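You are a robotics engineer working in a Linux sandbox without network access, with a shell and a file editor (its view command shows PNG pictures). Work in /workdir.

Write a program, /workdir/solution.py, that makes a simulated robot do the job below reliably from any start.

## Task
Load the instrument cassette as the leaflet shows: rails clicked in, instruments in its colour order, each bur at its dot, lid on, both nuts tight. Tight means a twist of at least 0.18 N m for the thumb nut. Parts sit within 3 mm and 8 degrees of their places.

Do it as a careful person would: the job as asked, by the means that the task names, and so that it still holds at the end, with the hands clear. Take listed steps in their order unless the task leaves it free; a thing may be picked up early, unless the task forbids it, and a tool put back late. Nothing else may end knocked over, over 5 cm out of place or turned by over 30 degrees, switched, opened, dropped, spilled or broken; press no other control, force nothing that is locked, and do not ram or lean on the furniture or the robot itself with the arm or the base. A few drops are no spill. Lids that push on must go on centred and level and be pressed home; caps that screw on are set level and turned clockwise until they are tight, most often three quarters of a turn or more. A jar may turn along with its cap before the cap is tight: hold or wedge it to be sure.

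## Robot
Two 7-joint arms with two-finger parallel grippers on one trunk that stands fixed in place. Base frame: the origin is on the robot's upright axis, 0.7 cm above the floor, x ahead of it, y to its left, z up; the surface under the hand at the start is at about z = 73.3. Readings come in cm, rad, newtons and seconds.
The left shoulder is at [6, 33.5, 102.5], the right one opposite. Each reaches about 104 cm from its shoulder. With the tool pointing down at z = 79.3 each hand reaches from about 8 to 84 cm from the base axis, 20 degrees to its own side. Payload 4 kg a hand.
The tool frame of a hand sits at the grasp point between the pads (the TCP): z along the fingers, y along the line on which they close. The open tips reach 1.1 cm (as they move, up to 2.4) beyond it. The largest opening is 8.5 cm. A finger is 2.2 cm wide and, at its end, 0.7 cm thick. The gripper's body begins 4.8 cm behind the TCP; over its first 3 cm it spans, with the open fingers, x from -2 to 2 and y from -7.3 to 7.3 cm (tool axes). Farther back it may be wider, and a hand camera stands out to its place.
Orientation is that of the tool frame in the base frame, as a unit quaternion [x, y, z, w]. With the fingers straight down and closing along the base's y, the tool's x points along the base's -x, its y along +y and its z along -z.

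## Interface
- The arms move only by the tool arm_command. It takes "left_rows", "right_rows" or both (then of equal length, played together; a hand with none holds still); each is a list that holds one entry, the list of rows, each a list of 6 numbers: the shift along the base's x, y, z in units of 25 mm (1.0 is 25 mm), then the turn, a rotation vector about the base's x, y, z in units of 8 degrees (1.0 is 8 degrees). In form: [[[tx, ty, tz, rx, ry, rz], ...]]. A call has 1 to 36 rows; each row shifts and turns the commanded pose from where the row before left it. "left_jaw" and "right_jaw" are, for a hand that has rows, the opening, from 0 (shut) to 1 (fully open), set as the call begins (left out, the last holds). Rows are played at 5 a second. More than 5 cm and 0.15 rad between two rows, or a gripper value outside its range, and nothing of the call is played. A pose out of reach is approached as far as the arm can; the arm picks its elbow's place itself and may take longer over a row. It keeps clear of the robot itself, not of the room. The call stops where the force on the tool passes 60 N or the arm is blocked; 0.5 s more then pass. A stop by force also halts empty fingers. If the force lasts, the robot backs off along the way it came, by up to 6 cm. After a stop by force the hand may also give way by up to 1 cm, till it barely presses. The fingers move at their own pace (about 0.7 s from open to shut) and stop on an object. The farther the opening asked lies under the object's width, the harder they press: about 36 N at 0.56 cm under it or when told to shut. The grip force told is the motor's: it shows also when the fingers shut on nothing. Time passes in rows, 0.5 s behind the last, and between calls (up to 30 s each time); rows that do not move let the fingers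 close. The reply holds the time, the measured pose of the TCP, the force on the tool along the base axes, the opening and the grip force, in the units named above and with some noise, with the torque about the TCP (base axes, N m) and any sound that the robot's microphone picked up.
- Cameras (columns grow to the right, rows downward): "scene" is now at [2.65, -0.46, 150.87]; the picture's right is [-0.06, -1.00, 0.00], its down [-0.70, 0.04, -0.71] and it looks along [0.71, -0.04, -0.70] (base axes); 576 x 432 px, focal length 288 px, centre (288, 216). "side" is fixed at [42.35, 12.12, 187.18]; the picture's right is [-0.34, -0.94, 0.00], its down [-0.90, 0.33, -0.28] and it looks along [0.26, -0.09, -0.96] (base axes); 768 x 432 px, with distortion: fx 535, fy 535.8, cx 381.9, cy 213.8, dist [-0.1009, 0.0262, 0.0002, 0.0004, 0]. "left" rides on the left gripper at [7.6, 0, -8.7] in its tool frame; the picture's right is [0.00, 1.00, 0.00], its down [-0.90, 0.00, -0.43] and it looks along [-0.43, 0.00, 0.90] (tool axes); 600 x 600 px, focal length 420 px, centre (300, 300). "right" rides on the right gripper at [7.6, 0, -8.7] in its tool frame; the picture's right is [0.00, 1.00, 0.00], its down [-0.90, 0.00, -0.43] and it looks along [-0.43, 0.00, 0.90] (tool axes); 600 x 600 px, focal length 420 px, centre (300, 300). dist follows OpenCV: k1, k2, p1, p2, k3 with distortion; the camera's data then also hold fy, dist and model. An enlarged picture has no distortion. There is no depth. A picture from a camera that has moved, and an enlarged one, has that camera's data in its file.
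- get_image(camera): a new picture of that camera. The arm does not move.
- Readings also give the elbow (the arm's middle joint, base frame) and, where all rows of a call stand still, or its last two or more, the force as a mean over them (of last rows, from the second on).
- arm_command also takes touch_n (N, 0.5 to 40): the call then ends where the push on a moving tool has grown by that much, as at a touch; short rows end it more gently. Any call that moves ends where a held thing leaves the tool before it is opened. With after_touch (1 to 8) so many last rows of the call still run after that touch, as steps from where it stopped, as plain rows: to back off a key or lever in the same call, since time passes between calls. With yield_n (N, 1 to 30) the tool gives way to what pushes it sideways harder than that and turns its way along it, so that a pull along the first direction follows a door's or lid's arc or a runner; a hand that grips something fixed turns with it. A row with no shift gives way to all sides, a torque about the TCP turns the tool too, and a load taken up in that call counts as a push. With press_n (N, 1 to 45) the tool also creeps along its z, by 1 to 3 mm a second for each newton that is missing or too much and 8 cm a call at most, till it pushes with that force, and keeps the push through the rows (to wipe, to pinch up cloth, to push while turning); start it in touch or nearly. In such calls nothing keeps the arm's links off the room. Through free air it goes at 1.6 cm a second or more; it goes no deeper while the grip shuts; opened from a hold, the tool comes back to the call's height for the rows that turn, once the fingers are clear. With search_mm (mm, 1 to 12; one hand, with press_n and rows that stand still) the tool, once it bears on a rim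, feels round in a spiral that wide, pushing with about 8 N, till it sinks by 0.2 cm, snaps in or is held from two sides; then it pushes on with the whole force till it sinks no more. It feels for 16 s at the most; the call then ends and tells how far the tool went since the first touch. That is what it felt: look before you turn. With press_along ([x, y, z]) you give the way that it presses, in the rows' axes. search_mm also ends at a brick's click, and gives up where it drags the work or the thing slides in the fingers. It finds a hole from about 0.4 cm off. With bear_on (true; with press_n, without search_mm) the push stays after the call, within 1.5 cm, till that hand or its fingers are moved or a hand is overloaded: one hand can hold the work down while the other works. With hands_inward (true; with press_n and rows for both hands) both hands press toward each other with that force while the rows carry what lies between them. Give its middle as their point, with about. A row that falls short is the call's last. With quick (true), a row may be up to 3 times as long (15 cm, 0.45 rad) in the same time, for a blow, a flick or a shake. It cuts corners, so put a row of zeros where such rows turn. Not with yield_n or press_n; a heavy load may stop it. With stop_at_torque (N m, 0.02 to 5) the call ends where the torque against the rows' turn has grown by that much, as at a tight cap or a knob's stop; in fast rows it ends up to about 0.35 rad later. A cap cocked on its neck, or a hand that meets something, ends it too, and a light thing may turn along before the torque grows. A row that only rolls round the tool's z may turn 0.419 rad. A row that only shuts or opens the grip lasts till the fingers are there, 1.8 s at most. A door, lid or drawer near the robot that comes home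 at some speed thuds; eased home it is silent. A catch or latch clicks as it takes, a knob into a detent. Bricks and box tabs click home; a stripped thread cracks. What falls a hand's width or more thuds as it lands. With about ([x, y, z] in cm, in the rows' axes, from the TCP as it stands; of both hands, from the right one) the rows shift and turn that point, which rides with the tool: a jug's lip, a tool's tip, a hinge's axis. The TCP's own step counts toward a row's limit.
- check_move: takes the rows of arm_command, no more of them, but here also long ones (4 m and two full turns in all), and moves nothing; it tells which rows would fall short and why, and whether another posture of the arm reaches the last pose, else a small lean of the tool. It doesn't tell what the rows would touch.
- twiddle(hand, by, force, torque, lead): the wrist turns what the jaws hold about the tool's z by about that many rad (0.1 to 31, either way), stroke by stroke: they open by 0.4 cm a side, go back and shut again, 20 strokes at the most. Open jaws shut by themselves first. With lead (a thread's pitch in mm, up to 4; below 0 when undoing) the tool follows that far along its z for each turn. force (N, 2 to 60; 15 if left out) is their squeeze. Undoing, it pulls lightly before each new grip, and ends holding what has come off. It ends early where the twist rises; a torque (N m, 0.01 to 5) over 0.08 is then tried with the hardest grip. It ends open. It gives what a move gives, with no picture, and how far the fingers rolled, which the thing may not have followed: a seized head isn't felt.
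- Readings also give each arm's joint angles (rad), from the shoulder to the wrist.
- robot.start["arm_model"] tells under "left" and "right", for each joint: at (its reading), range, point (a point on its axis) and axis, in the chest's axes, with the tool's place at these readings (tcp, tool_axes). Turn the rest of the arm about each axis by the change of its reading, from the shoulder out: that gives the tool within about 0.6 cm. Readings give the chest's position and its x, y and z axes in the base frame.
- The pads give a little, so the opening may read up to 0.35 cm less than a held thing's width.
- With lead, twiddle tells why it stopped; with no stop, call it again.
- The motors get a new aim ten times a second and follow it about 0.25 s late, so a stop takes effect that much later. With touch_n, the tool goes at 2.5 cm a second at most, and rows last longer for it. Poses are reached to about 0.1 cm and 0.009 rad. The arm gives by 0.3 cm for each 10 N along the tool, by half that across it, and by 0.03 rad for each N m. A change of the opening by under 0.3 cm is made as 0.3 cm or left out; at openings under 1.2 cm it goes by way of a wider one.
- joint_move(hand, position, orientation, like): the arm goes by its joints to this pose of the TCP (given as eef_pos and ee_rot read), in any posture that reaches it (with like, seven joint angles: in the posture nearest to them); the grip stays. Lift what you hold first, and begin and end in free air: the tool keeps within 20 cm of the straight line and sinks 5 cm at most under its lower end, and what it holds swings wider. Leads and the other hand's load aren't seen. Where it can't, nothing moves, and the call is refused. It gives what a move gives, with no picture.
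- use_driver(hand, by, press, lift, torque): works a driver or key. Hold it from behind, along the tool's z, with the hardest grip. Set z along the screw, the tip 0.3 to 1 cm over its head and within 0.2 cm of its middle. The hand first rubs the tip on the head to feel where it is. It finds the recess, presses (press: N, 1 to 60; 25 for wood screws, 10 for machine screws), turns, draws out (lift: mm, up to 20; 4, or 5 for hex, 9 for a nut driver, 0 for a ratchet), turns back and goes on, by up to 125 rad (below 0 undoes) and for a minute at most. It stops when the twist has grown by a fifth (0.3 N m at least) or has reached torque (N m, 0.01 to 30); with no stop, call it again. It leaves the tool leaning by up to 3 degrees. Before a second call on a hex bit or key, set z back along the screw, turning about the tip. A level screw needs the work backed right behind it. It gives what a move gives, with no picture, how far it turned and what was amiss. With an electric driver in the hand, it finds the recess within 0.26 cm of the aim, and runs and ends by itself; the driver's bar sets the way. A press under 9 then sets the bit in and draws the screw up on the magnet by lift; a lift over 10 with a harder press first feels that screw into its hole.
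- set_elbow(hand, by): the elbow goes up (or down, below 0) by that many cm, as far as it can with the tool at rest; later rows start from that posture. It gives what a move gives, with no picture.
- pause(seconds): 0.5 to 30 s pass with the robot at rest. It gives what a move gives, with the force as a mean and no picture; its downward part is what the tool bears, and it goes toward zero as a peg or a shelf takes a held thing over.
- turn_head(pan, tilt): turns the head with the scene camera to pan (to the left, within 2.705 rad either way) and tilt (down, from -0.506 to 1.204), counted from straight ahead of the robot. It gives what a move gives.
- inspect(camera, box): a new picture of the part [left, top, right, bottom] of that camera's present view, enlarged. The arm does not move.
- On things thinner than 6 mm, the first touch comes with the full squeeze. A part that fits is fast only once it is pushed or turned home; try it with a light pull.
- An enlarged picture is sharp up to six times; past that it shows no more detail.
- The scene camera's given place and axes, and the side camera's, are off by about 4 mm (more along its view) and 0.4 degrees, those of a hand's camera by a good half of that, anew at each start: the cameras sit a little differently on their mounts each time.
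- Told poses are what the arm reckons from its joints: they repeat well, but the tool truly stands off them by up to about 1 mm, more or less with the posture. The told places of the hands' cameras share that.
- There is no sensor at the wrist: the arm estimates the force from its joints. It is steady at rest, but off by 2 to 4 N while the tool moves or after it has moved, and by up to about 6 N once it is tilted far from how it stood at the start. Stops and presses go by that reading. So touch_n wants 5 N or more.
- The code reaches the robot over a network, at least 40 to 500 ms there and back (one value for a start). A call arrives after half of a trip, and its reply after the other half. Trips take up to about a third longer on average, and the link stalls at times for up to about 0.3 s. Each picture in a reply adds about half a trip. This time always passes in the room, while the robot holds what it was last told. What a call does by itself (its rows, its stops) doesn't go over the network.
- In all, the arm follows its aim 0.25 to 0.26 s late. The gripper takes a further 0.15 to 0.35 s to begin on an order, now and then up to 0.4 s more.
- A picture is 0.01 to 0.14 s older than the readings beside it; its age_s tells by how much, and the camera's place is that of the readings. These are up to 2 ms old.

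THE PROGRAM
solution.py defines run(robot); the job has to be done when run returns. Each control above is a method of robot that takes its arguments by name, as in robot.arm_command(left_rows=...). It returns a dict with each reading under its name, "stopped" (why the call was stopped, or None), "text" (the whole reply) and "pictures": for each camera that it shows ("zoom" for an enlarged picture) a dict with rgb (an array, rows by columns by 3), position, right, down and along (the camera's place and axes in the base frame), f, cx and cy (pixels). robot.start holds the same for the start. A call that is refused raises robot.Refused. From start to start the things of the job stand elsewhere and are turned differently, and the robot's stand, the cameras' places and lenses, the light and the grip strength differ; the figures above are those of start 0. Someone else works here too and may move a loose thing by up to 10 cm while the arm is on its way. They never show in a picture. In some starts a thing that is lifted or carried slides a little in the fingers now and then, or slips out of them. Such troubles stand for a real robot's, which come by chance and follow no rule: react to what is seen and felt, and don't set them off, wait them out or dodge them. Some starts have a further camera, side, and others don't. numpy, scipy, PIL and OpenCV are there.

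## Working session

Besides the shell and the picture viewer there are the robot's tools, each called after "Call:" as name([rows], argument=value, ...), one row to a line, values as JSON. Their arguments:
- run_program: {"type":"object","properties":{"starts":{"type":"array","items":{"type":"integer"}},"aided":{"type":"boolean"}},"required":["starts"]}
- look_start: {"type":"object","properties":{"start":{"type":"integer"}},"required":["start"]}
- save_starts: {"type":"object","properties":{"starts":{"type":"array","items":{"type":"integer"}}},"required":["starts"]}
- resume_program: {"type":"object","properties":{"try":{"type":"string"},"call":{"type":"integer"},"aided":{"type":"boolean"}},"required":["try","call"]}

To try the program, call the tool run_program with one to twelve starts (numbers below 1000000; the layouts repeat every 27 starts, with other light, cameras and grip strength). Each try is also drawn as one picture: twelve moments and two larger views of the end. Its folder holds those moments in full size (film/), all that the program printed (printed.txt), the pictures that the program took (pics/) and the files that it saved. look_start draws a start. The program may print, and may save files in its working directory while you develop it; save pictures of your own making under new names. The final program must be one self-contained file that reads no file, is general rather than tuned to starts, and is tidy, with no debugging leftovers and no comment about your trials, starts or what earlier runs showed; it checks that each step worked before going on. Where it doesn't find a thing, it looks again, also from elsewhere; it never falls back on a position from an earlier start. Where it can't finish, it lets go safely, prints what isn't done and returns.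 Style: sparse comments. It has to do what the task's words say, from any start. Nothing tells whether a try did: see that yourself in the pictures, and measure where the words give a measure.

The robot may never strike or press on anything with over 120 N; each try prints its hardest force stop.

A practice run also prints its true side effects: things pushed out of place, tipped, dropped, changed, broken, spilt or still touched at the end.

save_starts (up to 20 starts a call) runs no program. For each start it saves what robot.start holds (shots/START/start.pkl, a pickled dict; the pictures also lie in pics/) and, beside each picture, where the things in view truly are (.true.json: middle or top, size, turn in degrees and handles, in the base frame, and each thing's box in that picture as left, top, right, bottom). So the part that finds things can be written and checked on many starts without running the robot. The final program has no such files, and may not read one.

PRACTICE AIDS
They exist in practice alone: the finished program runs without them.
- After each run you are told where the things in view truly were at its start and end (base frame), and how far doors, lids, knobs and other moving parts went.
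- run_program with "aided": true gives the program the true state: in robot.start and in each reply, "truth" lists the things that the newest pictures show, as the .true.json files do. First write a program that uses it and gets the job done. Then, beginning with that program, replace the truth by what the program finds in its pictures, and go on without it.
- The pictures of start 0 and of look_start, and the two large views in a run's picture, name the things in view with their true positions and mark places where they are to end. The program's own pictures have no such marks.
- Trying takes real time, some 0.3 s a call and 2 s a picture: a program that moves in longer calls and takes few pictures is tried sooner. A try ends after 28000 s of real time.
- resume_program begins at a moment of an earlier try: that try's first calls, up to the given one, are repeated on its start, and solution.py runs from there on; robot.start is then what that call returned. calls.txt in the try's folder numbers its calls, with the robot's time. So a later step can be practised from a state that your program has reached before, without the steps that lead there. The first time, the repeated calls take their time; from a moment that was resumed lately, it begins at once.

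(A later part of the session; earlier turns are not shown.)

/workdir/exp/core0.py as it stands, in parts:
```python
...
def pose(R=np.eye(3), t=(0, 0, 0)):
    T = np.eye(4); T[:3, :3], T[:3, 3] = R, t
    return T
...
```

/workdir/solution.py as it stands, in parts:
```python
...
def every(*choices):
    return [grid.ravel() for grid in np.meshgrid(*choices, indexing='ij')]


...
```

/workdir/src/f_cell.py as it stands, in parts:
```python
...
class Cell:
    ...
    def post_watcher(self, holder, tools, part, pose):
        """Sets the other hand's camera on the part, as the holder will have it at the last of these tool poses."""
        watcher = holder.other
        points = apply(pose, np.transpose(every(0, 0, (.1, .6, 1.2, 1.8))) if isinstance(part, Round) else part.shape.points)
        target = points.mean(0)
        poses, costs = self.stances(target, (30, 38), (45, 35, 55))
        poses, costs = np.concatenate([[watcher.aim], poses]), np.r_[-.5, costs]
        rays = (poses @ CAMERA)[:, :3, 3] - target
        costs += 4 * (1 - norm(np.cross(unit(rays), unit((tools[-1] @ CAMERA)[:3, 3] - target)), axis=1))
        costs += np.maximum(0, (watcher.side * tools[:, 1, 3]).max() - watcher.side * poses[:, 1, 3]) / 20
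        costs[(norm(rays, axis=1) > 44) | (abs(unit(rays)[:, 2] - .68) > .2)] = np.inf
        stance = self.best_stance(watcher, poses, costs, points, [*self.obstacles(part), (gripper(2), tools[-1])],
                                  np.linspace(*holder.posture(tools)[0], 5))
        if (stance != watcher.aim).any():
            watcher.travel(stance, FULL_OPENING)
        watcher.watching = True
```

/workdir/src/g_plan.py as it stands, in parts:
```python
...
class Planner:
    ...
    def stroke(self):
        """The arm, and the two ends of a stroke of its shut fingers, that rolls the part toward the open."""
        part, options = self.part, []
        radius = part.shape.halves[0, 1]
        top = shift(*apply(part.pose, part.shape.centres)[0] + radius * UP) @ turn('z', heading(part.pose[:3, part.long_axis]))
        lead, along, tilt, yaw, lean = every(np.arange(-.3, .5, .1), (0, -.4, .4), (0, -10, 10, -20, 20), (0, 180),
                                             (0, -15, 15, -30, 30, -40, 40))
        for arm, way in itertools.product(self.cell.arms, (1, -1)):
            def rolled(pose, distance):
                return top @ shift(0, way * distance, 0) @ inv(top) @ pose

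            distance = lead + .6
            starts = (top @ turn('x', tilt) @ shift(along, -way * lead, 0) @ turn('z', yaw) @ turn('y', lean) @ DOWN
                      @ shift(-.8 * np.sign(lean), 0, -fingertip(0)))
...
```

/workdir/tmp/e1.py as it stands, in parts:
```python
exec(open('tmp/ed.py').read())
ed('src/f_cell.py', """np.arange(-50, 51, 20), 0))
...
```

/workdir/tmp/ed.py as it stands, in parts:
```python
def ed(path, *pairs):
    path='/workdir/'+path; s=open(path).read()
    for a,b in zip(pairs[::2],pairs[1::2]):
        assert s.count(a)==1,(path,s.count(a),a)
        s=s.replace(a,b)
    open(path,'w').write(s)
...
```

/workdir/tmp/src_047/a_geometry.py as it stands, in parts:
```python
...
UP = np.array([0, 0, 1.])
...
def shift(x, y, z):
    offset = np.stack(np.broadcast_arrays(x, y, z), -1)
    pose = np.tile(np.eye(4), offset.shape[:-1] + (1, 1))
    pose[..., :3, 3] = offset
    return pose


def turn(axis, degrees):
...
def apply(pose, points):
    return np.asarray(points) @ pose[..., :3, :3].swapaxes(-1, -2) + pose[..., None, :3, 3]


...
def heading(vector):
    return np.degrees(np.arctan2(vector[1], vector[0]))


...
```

```bash
cd /workdir; python3 - <<'E'
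exec(open('tmp/ed.py').read())
ed('src/g_plan.py',
"""        radius = part.shape.halves[0, 1]
        top = shift(*apply(part.pose, part.shape.centres)[0] + radius * UP) @ turn('z', heading(part.pose[:3, part.long_axis]))
""",
"""        middle, radius = apply(part.pose, part.shape.centres)[0], part.shape.halves[0, 1]
        top = shift(*middle + radius * UP) @ turn('z', heading(part.pose[:3, part.long_axis]))
""")
E
cat src/a_geometry.py src/c_vision.py; awk 'length>124{print FILENAME": "FNR": "length}' src/*.py
```

```text
"""Loads the instrument cassette as its leaflet shows.

Lengths are in cm, angles in degrees (joints in rad), poses are 4x4 matrices in the base frame.
"""
import contextlib
import copy
import itertools
import re
from dataclasses import dataclass

import cv2
import numpy as np
from scipy import ndimage
from scipy.optimize import least_squares, linear_sum_assignment
from scipy.spatial import cKDTree
from scipy.spatial.transform import Rotation, Slerp

inv, norm = np.linalg.inv, np.linalg.norm
UP = np.array([0, 0, 1.])


class Setback(Exception):
    """A step did not go as planned; it may be tried again."""


# ---------------------------------------------------------------- geometry

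def shift(x, y, z):
    offset = np.stack(np.broadcast_arrays(x, y, z), -1)
    pose = np.tile(np.eye(4), offset.shape[:-1] + (1, 1))
    pose[..., :3, 3] = offset
    return pose


def turn(axis, degrees):
    angle = np.radians(degrees)
    i, j = {'x': (1, 2), 'y': (2, 0), 'z': (0, 1)}[axis]
    pose = shift(0 * angle, 0, 0)
    pose[..., i, i] = pose[..., j, j] = np.cos(angle)
    pose[..., j, i], pose[..., i, j] = np.sin(angle), -np.sin(angle)
    return pose


def frame(rotation, place):
    pose = shift(*np.moveaxis(np.asarray(place), -1, 0))
    pose[..., :3, :3] = rotation.as_matrix()
    return pose


def nudge(step):
    """The pose for a shift and a rotation vector, six numbers in all."""
    return frame(Rotation.from_rotvec(step[3:], degrees=True), step[:3])


def raised(pose, height):
    return shift(0, 0, height) @ pose


def apply(pose, points):
    return np.asarray(points) @ pose[..., :3, :3].swapaxes(-1, -2) + pose[..., None, :3, 3]


def unit(vectors):
    return vectors / (norm(vectors, axis=-1, keepdims=True) + 1e-9)


def heading(vector):
    return np.degrees(np.arctan2(vector[1], vector[0]))


def levelled(pose):
    return shift(*pose[:3, 3]) @ turn('z', heading(pose[:3, 0]))


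def apart(a, b):
    """Distance and angle between poses."""
    cosine = ((a[..., :3, :3] * b[..., :3, :3]).sum((-1, -2)) - 1) / 2
    return norm(a[..., :3, 3] - b[..., :3, 3], axis=-1), np.degrees(np.arccos(np.clip(cosine, -1, 1)))


def every(*choices):
    return [grid.ravel() for grid in np.meshgrid(*choices, indexing='ij')]


DOWN = turn('x', 180)


def box(x, y, z):
    """Corners of a box; each extent is a pair of bounds or half a width."""
    return np.array(list(itertools.product(*((-a, a) if np.isscalar(a) else a for a in (x, y, z)))), float)


def lathe(*profile, sides=24):
    """Points of a body of revolution about z, from pairs of height and radius."""
    angles = np.arange(sides) * 2 * np.pi / sides
    return np.array([(r * np.cos(a), r * np.sin(a), z) for z, r in profile for a in angles])


class Shape:
    """A rigid body of convex pieces, each a colour and its corner points."""

    def __init__(self, *pieces):
        self.pieces = pieces
        self.points = np.vstack([points for _, points in pieces])
        low, high = (np.array([bound(points, 0) for _, points in pieces]) for bound in (np.min, np.max))
        self.centres, self.halves = (high + low) / 2, (high - low) / 2
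        self.middle, self.radius = (high.max(0) + low.min(0)) / 2, norm(high.max(0) - low.min(0)) / 2

    def lowest(self, poses):
        return (poses[..., 2, :3] @ self.points.T).min(-1) + poses[..., 2, 3]

    def gap(self, poses, other, other_pose):
        """Clearance from another shape at each pose, by separating axes of the pieces' boxes."""
        gaps = norm(apply(poses, [self.middle])[:, 0] - apply(other_pose, [other.middle]), axis=1)
        gaps -= self.radius + other.radius
        near = gaps < 5
        u, v = np.broadcast_arrays(poses[near, :3, :3].swapaxes(1, 2), other_pose[:3, :3].T)
        axes = unit(np.concatenate([u, v, np.cross(u[:, :, None], v[:, None]).reshape(-1, 9, 3) + 1e-6], 1))
        spans = []
        for shape, pose in ((self, poses[near]), (other, other_pose)):
            local = axes @ pose[..., :3, :3]
            spans.append(np.float32([local @ shape.centres.T + axes @ pose[..., :3, 3:], abs(local) @ shape.halves.T]))
        a, b = spans[0][..., None], spans[1][..., None, :]
        gaps[near] = (abs(a[0] - b[0]) - a[1] - b[1]).max(1).min((1, 2))
        return gaps

    def hides(self, pose, eyes, points):
        """Whether the pieces' boxes stand between the eyes and the points."""
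        eyes, points = (apply(inv(pose), np.atleast_2d(a))[:, None] for a in (eyes, points))
        ray = points - eyes + 1e-9
        middle, half = (self.centres - eyes) / ray, self.halves / abs(ray)
        enter, leave = (middle - half).max(-1), (middle + half).min(-1)
        return ((enter < leave) & (enter > .05) & (enter < .995)).any(-1)


# ---------------------------------------------------------------- vision

# Bounds of hue, saturation and value, once the table top has been scaled to white. Gold has a second set for its glint.
COLOURS = {
    'teal': (170, 196, .35, 1, .1, 2), 'blue': (208, 232, .3, 1, .15, 2), 'green': (95, 130, .22, 1, .15, 2),
    'purple': (255, 295, .18, 1, .2, 2), 'red': (-8, 7, .42, 1, .3, 2), 'orange': (19, 30, .57, 1, .55, 2),
    'yellow': (43, 56, .48, 1, .45, 2), 'pink': (322, 352, .22, .6, .4, 2),
    'gold': [(37, 50, .55, 1, .35, 2), (46, 62, .33, 1, .9, 2)],
    'brown': (6, 19, .38, .75, .2, .9), 'wood': (24, 40, .2, .65, .25, 2), 'black': (-99, 459, 0, .4, 0, .38),
    'grey': (-99, 459, 0, .3, .4, 1), 'white': (-99, 459, 0, .16, .8, 2), 'steel': (-99, 459, 0, .3, .15, 2),
    'any': (-99, 459, 0, 1, 0, 2), 'mark': (-99, 459, 0, 1, 0, 2),
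}
RANDOM = np.random.default_rng(0)


def likeness(rgb, colour, shaded=False):
    """How much each pixel looks like the colour, from 0 to 1."""
    hsv, like = cv2.cvtColor(rgb, cv2.COLOR_RGB2HSV), 0
    for low, high in np.float32(COLOURS[colour]).reshape(-1, 3, 2).swapaxes(1, 2):
        low[2] *= not shaded
        off = hsv - (low + high) / 2
        off[..., 0] = (off[..., 0] + 180) % 360 - 180
        like = np.clip((1 + ((high - low) / 2 - abs(off)) / np.float32([4, .08, .12])).min(-1), like, 1)
    return like * (rgb[..., 0] > 0)


def table_colour(picture):
    pixels = picture['rgb'][::4, ::4].reshape(-1, 3).astype(float)
    return np.median(pixels[(np.ptp(pixels, axis=1) < .2 * pixels.max(1)) & (pixels.max(1) > 90)], axis=0)


class View:
    """A picture with its camera, and the shapes that may stand in the way."""

    def __init__(self, picture, white, blockers=()):
        axes = np.transpose([picture[key] for key in ('right', 'down', 'along')])
        self.pose = frame(Rotation.from_matrix(axes), picture['position'])
        self.focal, self.centre = picture['f'], np.array([picture['cx'], picture['cy']]) - .5
        self.rgb = cv2.GaussianBlur(np.float32((picture['rgb'] + 1.) / white), (0, 0), .8)
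        self.rgb /= np.clip(np.percentile(self.rgb[::8, ::8].max(2), 65), .7, 1.3)
        self.blockers = list(blockers)

    @property
    def eye(self):
        return self.pose[:3, 3]

    def project(self, points):
        local = apply(inv(self.pose), points)
        return self.focal * local[..., :2] / np.maximum(local[..., 2:], .1) + self.centre

    def scale(self, point):
        """Pixels per cm at that point."""
        return self.focal / norm(point - self.eye)

    def sample(self, pixels, image=None):
        return cv2.remap(self.rgb if image is None else image, np.float32(pixels), None, cv2.INTER_LINEAR)

    def shows(self, points, blockers=()):
        pixels = self.project(points)
        shown = ((pixels > 5) & (pixels < np.array(self.rgb.shape[1::-1]) - 6)).all(1)
        for shape, pose in [*self.blockers, *blockers]:
            shown &= ~shape.hides(pose, self.eye, points)
        return shown

    def without(self, things):
        """A copy in which the hands and these shapes are blacked out."""
        view = copy.copy(self)
        view.rgb = self.rgb.copy()
        for shape, pose in [*self.blockers, *things]:
            for _, corners in shape.pieces:
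                if apply(inv(self.pose) @ pose, corners)[:, 2].min() > 3:
                    cv2.fillConvexPoly(view.rgb, cv2.convexHull(np.int32(self.project(apply(pose, corners)))), 0)
        return view

    def moved(self, motion):
        view = copy.copy(self)
        view.pose, view.blockers = motion @ self.pose, [(shape, motion @ pose) for shape, pose in self.blockers]
        return view

    def flatten(self, plane, reach, scale):
        """The picture laid on the plane: rows run along its x, columns along its y, from -reach on."""
        steps = np.array([[0, 1 / scale, -reach], [1 / scale, 0, -reach], [0, 0, 0], [0, 0, 1]])
        lens = np.array([[self.focal, 0, self.centre[0], 0], [0, self.focal, self.centre[1], 0], [0, 0, 1, 0]])
        return cv2.warpPerspective(self.rgb, lens @ inv(self.pose) @ plane @ steps, (int(2 * reach * scale),) * 2,
                                   flags=cv2.WARP_INVERSE_MAP | cv2.INTER_LINEAR)

    def footprint(self, height):
        """The level frame at which the camera looks, and about how far around it the picture goes."""
        ray = self.pose[:3, :3] @ [*(np.array(self.rgb.shape[1::-1]) / 2 - self.centre) / self.focal, 1]
        depth = (height - self.eye[2]) / ray[2]
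        return shift(*self.eye + depth * ray), .62 * depth * self.rgb.shape[1] / self.focal

    def outline(self, shape, pose, blockers):
        """Visible points on the shape's outline, with their outward normals and colours."""
        body = np.zeros(self.rgb.shape[:2], np.uint8)
        spacing = max(3, shape.radius * self.scale(pose[:3, 3]) / 40)
        parts = []
        for colour, corners in shape.pieces:
            if colour:
                corners = apply(pose, corners)
                pixels = self.project(corners)
                ring = cv2.convexHull(np.float32(pixels), returnPoints=False)[:, 0]
                cv2.fillConvexPoly(body, np.int32(pixels[ring].round()), 1)
                ring = np.r_[ring, ring[0]]
                steps = np.diff(pixels[ring], axis=0)
                run = np.r_[0, np.cumsum(norm(steps, axis=1))]
                ticks = np.arange(0, .999 * run[-1], max(spacing, run[-1] / 500))
                parts.append((np.transpose([np.interp(ticks, run, c) for c in corners[ring].T]),
                              unit(steps[np.searchsorted(run, ticks, 'right') - 1])[:, ::-1] * (1, -1),
                              [colour] * len(ticks)))
        points, normals, colours = map(np.concatenate, zip(*parts))
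        outermost = self.sample([self.project(points) + 2.5 * normals], body)[0] == 0
        keep = np.where(colours == 'mark', ~shape.hides(pose, self.eye, points), outermost) & self.shows(points, blockers)
        return points[keep], normals[keep], colours[keep]

    def tint(self, point, radius):
        """The median colour around a point."""
        around = np.transpose(every(*[np.linspace(-.7, .7, 7) * radius * self.scale(point)] * 2))
        return np.median(self.sample([self.project([point]) + around]), axis=1, keepdims=True)

    def edges(self, points, normals, colours, span):
        """Along each normal: edges with the colour on their inside, and the same less if it goes on outside."""
        lines = self.project(points)[:, None] + np.arange(-span, span + 1)[:, None] * normals[:, None]
        aside = 1.5 * normals[:, None, ::-1] * (1, -1)
        left, right = self.sample(lines + aside), self.sample(lines - aside)
        rgb = (left + right + self.sample(lines)) / 3
        across, along = norm(np.gradient(rgb, axis=1), axis=2), norm(left - right, axis=2) / 3
        strength = np.maximum(across - .7 * along - .004, 0) / (across + .02)
        strength *= across >= ndimage.maximum_filter1d(across, 3)
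        like = np.zeros_like(strength)
        for colour in set(colours):
            own = colours == colour
            like[own] = likeness(rgb[own], 'steel' if colour in ('grey', 'white') else colour, shaded=True)
        strength *= .1 + .9 * np.maximum(np.roll(like, 2, 1), np.roll(like, 5, 1))
        return strength, strength * (1 - .6 * np.roll(like, -3, 1))


def fit(shape, pose, views, spread, axes=None, blockers=()):
    """The pose near this one whose outline lies best on the views' edges, and the share of it that does.

    spread holds the likely shifts along, and turns about, the axes of a frame (the shape's own if none).
    """
    axes = pose @ shift(*shape.middle) if axes is None else axes
    spread, best, share = np.array(spread, float), np.zeros(6), 0

    def motion(step):
        return axes @ nudge(step * spread) @ inv(axes)

    for width in (1, .3, .08):
        moves = [motion(best + .01 * step) @ inv(motion(best)) for step in np.eye(6)]
        seen = [(view, *view.outline(shape, motion(best) @ pose, blockers)) for view in views]
        seen = [entry for entry in seen if len(entry[1]) > 5]
        if not seen:
            return pose, 0
        slopes = np.float32(np.hstack([
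            [((view.project(apply(move, points)) - view.project(points)) * normals).sum(1) * 100 for move in moves]
            for view, points, normals, _ in seen]))
        sway = norm(slopes, axis=0) * width
        span = int(min(3 * sway.max(), 150)) + 10
        found, merit = map(np.vstack, zip(*(view.edges(*outline, span) for view, *outline in seen)))
        merit[:, :6] = merit[:, -6:] = 0
        starts = np.int32(np.arange(len(merit)) * merit.shape[1])

        def look_up(table, steps):
            return table.take(starts + np.clip(np.float32(steps) @ slopes + span + .5, 0, 2 * span).astype(np.int32))

        cloud = np.vstack([np.zeros(6), RANDOM.normal(size=(int(600 + 2400 * width), 6)) * width])
        for generation in range(7):
            blur = int(max(3, .5 * np.median(sway) * .7 ** generation)) | 1
            table = ndimage.uniform_filter1d(ndimage.maximum_filter1d(merit, blur), blur)
            score = look_up(table, cloud).mean(1) - .003 * ((best + cloud) ** 2).sum(1)
            elite = cloud[np.argsort(-score)[:50]]
            a, b, c = elite[RANDOM.integers(50, size=(3, 450))]
            cloud = np.vstack([elite, a + (b - c) * RANDOM.uniform(.1, .7, (450, 1))])
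        best = best + elite[0]
        slack = int(max(1.5, .04 * seen[0][0].scale(pose[:3, 3])) + .5)
        share = np.minimum(look_up(ndimage.maximum_filter1d(found, 2 * slack + 1), elite[:1]) / .3, 1).mean()
    return motion(best) @ pose, share


def lengthwise_error(half_length, pose, views, blockers):
    """How far along its x a coloured rod lies from that pose, going by where its colour ends."""
    places, offsets = .02 * np.arange(-400, 401), .02 * np.arange(-100, 101)
    evidence = np.zeros_like(places)
    for view in views:
        points = apply(pose, np.outer(places, (1, 0, 0)) + .3 * unit(apply(inv(pose), [view.eye]) * (0, 1, 1)))
        rgb, shown = view.sample([view.project(points)])[0] + .001, view.shows(points, blockers)
        chroma, middle = rgb / rgb.mean(1, keepdims=True) - 1, shown & (abs(places) < .7 * half_length)
        if middle.any():
            own = np.median(chroma[middle], axis=0)
            evidence += shown * np.clip(chroma @ own / (own @ own + .0001) - .7, -.2, .2)
    return offsets[np.argmax((abs(places - offsets[:, None]) < half_length) @ evidence - .1 * abs(offsets))]


def best_of(fits):
    return max(fits, key=lambda result: result[1])


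def find_dots(view, plane, reach):
    """Round dark dots on the plane, as points in space."""
    scale = 20
    grey = cv2.GaussianBlur(np.log(view.flatten(plane, reach, scale).mean(2) + .05), (0, 0), .09 * scale)
    gx, gy = np.gradient(grey)
    (xx, xy), yy = np.gradient(gx), np.gradient(gy, axis=1)
    mean, skew = (xx + yy) / 2, np.hypot((xx - yy) / 2, xy)
    i, j = np.nonzero((mean == ndimage.maximum_filter(mean, 9)) & (mean > .01) & (skew < .25 * mean))
    places = np.c_[i - gx[i, j] / xx[i, j], j - gy[i, j] / yy[i, j]] / scale - reach
    return apply(plane, np.c_[places, 0 * i])


def fit_grid(view, pose, height, reach=13):
    """The pose of a thing that bears the dot grid at that height, or None.

    Of the ways in which the grid covers the dots equally well, the one nearest to the given pose is taken.
    """
    plane = pose @ shift(0, 0, height)
    dots = find_dots(view, plane, reach)
    places = apply(inv(plane), dots) @ [1, 1j, 0]
    pairs = cKDTree(dots).query_pairs(1.2 * DOT_PITCH, output_type='ndarray')
    links = places[pairs[:, 0]] - places[pairs[:, 1]]
    if len(links) < 25:
        return None
    way = np.exp(1j * np.angle((links ** 4).sum()) / 4)
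    even = (abs(np.angle((links / way) ** 4)) < .5) & (abs(abs(links) / np.median(abs(links)) - 1) < .1)
    dots = dots[np.unique(pairs[even])]
    if len(dots) < 25:
        return None
    pixels = view.project(dots)
    dots = view.eye + (dots - view.eye) * DOT_PITCH / abs(links[even]).mean()
    crowd = cKDTree(dots).query_ball_point(dots, 2.5, return_length=True)
    seed = dots[np.argmax(crowd - norm(dots - plane[:3, 3], axis=1))]
    start = lattice = shift(*seed - plane[:3, 3]) @ plane @ turn('z', np.angle(way, deg=True))
    for radius, slack in ((2.5, .2), (5, .2), (9, .15), (22, .12), (22, .05)):
        eye, local = apply(inv(lattice), [view.eye]), apply(inv(lattice), dots)
        local = eye + (local - eye) * eye[:, 2:] / (eye - local)[:, 2:]
        cells = np.round(local / DOT_PITCH)
        used = (norm(local - cells * DOT_PITCH, axis=1) < slack) & (norm(local, axis=1) < radius)

        def errors(step):
            seen = view.project(apply(start @ nudge(step), cells[used] * DOT_PITCH))
            return np.r_[(seen - pixels[used]).ravel(), step * (.1, .1, .5, .5, .5, .1)]

        lattice = start @ nudge(least_squares(errors, np.zeros(6), loss='soft_l1', f_scale=.3).x)
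    if used.sum() < 25:
        return None
    quarter, i, j = every((0, 90, 180, 270), np.arange(-12.5, 13), np.arange(-12.5, 13))
    options = lattice @ shift(i * DOT_PITCH, j * DOT_PITCH, -height) @ turn('z', quarter)
    halves = np.where(quarter[:, None] % 180, DOT_COUNT[::-1], DOT_COUNT) / 2
    covered = (abs(cells[used, None, :2] - np.c_[i, j]) < halves).all(2).sum(0)
    distance, angle = apart(options, pose)
    return options[np.argmax(covered - np.minimum(2 * distance, 1.5) - .3 * distance - .05 * angle)]


def spot_patches(view, shape, height):
    """Level frames on the patches that have about the shape's colour and size, x along their length."""
    scale, colour = 8, shape.pieces[0][0]
    size = np.ptp(np.vstack([points for c, points in shape.pieces if c == colour]), axis=0).max()
    plane, reach = view.footprint(height)
    mask = np.uint8(likeness(view.flatten(plane, reach, scale), colour) > .5)
    mask = cv2.morphologyEx(cv2.medianBlur(mask, 3), cv2.MORPH_OPEN, np.ones((3, 3)))
    spots = []
    for contour in cv2.findContours(mask, cv2.RETR_EXTERNAL, cv2.CHAIN_APPROX_SIMPLE)[0]:
        (y, x), sides, angle = cv2.minAreaRect(contour)
        length, width = max(sides) / scale, min(sides) / scale
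        if .65 * size < length < size + 3 and .5 < width < 4.5:
            yaw = (90 if sides[0] > sides[1] else 0) - angle
            spots.append(plane @ shift(x / scale - reach, y / scale - reach, 0) @ turn('z', yaw))
    return spots


def spot_burs(view, shape, height):
    """Level frames on what looks most like this bur lying down, x from its shank to its head."""
    scale, colour, radius = 16, shape.pieces[0][0], shape.halves[0, 0] - .03
    plane, reach = view.footprint(height)
    spots = []
    for yaw in np.arange(0, 180, 7.5):
        turned = plane @ turn('z', yaw)
        flat = view.flatten(turned, reach, scale)
        along, across = (np.sqrt(cv2.transform(cv2.Sobel(flat, -1, *order, scale=1 / 8) ** 2, np.ones((1, 3))))
                         for order in ((0, 1), (1, 0)))
        sides = cv2.blur(cv2.dilate(np.maximum(across - along - .004, 0) / (across + .03), np.ones((1, 3))), (1, 17))
        ends = cv2.blur(cv2.dilate(np.maximum(along - .4 * across - .004, 0) / (along + .03), np.ones((5, 1))), (5, 1))
        body = cv2.blur(likeness(flat, colour), (9, 15))

        def at(image, x, y):
            return np.roll(image, (-round(x * scale), -round(y * scale)), (0, 1))

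        for way in (1, -1):
            score = at(body, .9 * way, 0) ** 3 * (1 - .7 * at(sides, -2.6 * way, 0))
            for side in (1, -1):
                shank = at(sides, -.4 * way, .15 * side) * at(sides, -1.1 * way, .15 * side)
                head = at(ends, .2 * way, .3 * side) * at(ends, 1.65 * way, .15 * side)
                score *= at(sides, .9 * way, radius * side) * np.sqrt((shank + .01) * (head + .02))
            for _ in range(3):
                i, j = np.unravel_index(score.argmax(), score.shape)
                spots.append((score[i, j], turned @ shift(i / scale - reach, j / scale - reach, 0)
                              @ turn('z', 90 - 90 * way)))
                score[max(i - scale, 0):i + scale, max(j - scale, 0):j + scale] = 0
    least, best = max(.0002, .1 * max(score for score, _ in spots)), []
    for score, spot in sorted(spots, key=lambda entry: -entry[0]):
        if score > least and len(best) < 8 and all(np.greater(apart(spot, other), (1, 60)).any() for other in best):
            best.append(spot)
    return best


def spot_upright(view, shape, board):
    """Poses at which this bur may stand at the board's rack: in its six holes, and where its colour stands out."""
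    poses = board @ shift(*every(RACK_X + .3 * np.arange(-7, 8), .3 * np.arange(-46, 47), .8))
    heads = view.project(apply(poses, shape.centres[:1])).reshape(15, -1, 2)
    like = likeness(view.sample(heads), shape.pieces[0][0])
    score = ndimage.gaussian_filter(like, 1) - ndimage.gaussian_filter(like, (1, 4))
    likely = (score == ndimage.maximum_filter(score, 7)) & (score > .2)
    likely[7, 11::14] = True
    return poses[likely.ravel()]
src/f_cell.py: 389: 125
```

```bash
cd /workdir; python3 - <<'E'
exec(open('tmp/ed.py').read())
ed('src/f_cell.py',
"""        points = apply(pose, np.transpose(every(0, 0, (.1, .6, 1.2, 1.8))) if isinstance(part, Round) else part.shape.points)
""",
"""        points = apply(pose, np.outer((.1, .6, 1.2, 1.8), UP) if isinstance(part, Round) else part.shape.points)
""")
E
./build.sh final; grep -n "truth\|pickle\|open(" solution.py | head; wc -l solution.py; cp solution.py tmp/solution_050.py; cp -r src tmp/src_050; cat tmp/chk.py; cat tmp/sheet.py
```

```text
lint ok
1939 solution.py
import sys, numpy as np
# start, cassette x y yaw, then x y of: probe curette file lifter spatula rail rail block
for l in sys.stdin:
    v=[float(x) for x in l.split()]; c=complex(*v[1:3]); P=np.array(v[4:]).reshape(-1,2)@[1,1j]-c
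    G=np.array([-6.19,-3.94,-1.69,.56,2.81,-1.69+4j,-1.69-4j,5.8-.4j])
    if P[5].imag<P[6].imag: P[[5,6]]=P[[6,5]]
    a=np.clip(np.angle((P[5:]*G[5:].conj()).sum(),deg=True),v[3]+89.5,v[3]+90.5)
    E=P*np.exp(-1j*np.radians(a))-G
    print(int(v[0]),' '.join(f'{abs(e):.2f}' for e in E))
import sys, glob, re
from PIL import Image, ImageDraw
dirs=sorted(glob.glob(f'runs/{sys.argv[1]}_start*'))
S=400
A=Image.new('RGB',(4*S,(len(dirs)+3)//4*S)); B=A.copy()
for n,d in enumerate(dirs):
    calls=[l.split()[3] for l in open(d+'/calls.txt') if len(l.split())>3]
    pics=[p for p in sorted(glob.glob(d+'/pics/*.png'),key=lambda p:int(p.split('/')[-1].split('_')[0])) if '/000_' not in p]
    s=''.join('p' if c in('inspect','get_image') else '.' for c in calls)
    m=max(re.finditer('p+',s),key=lambda m:len(m.group()))
    k=s[:m.end()].count('p')
    for T,p in ((A,pics[k-4]),(B,pics[-2])):
        im=Image.open(p).convert('RGB').resize((S,S)); ImageDraw.Draw(im).text((4,4),d[-8:]+' '+p.split('/')[-1],fill='red')
        T.paste(im,(n%4*S,n//4*S))
    print(d,len(pics),s.count('p'),len(m.group()))
A.save('tmp/A.png');B.save('tmp/B.png')
```

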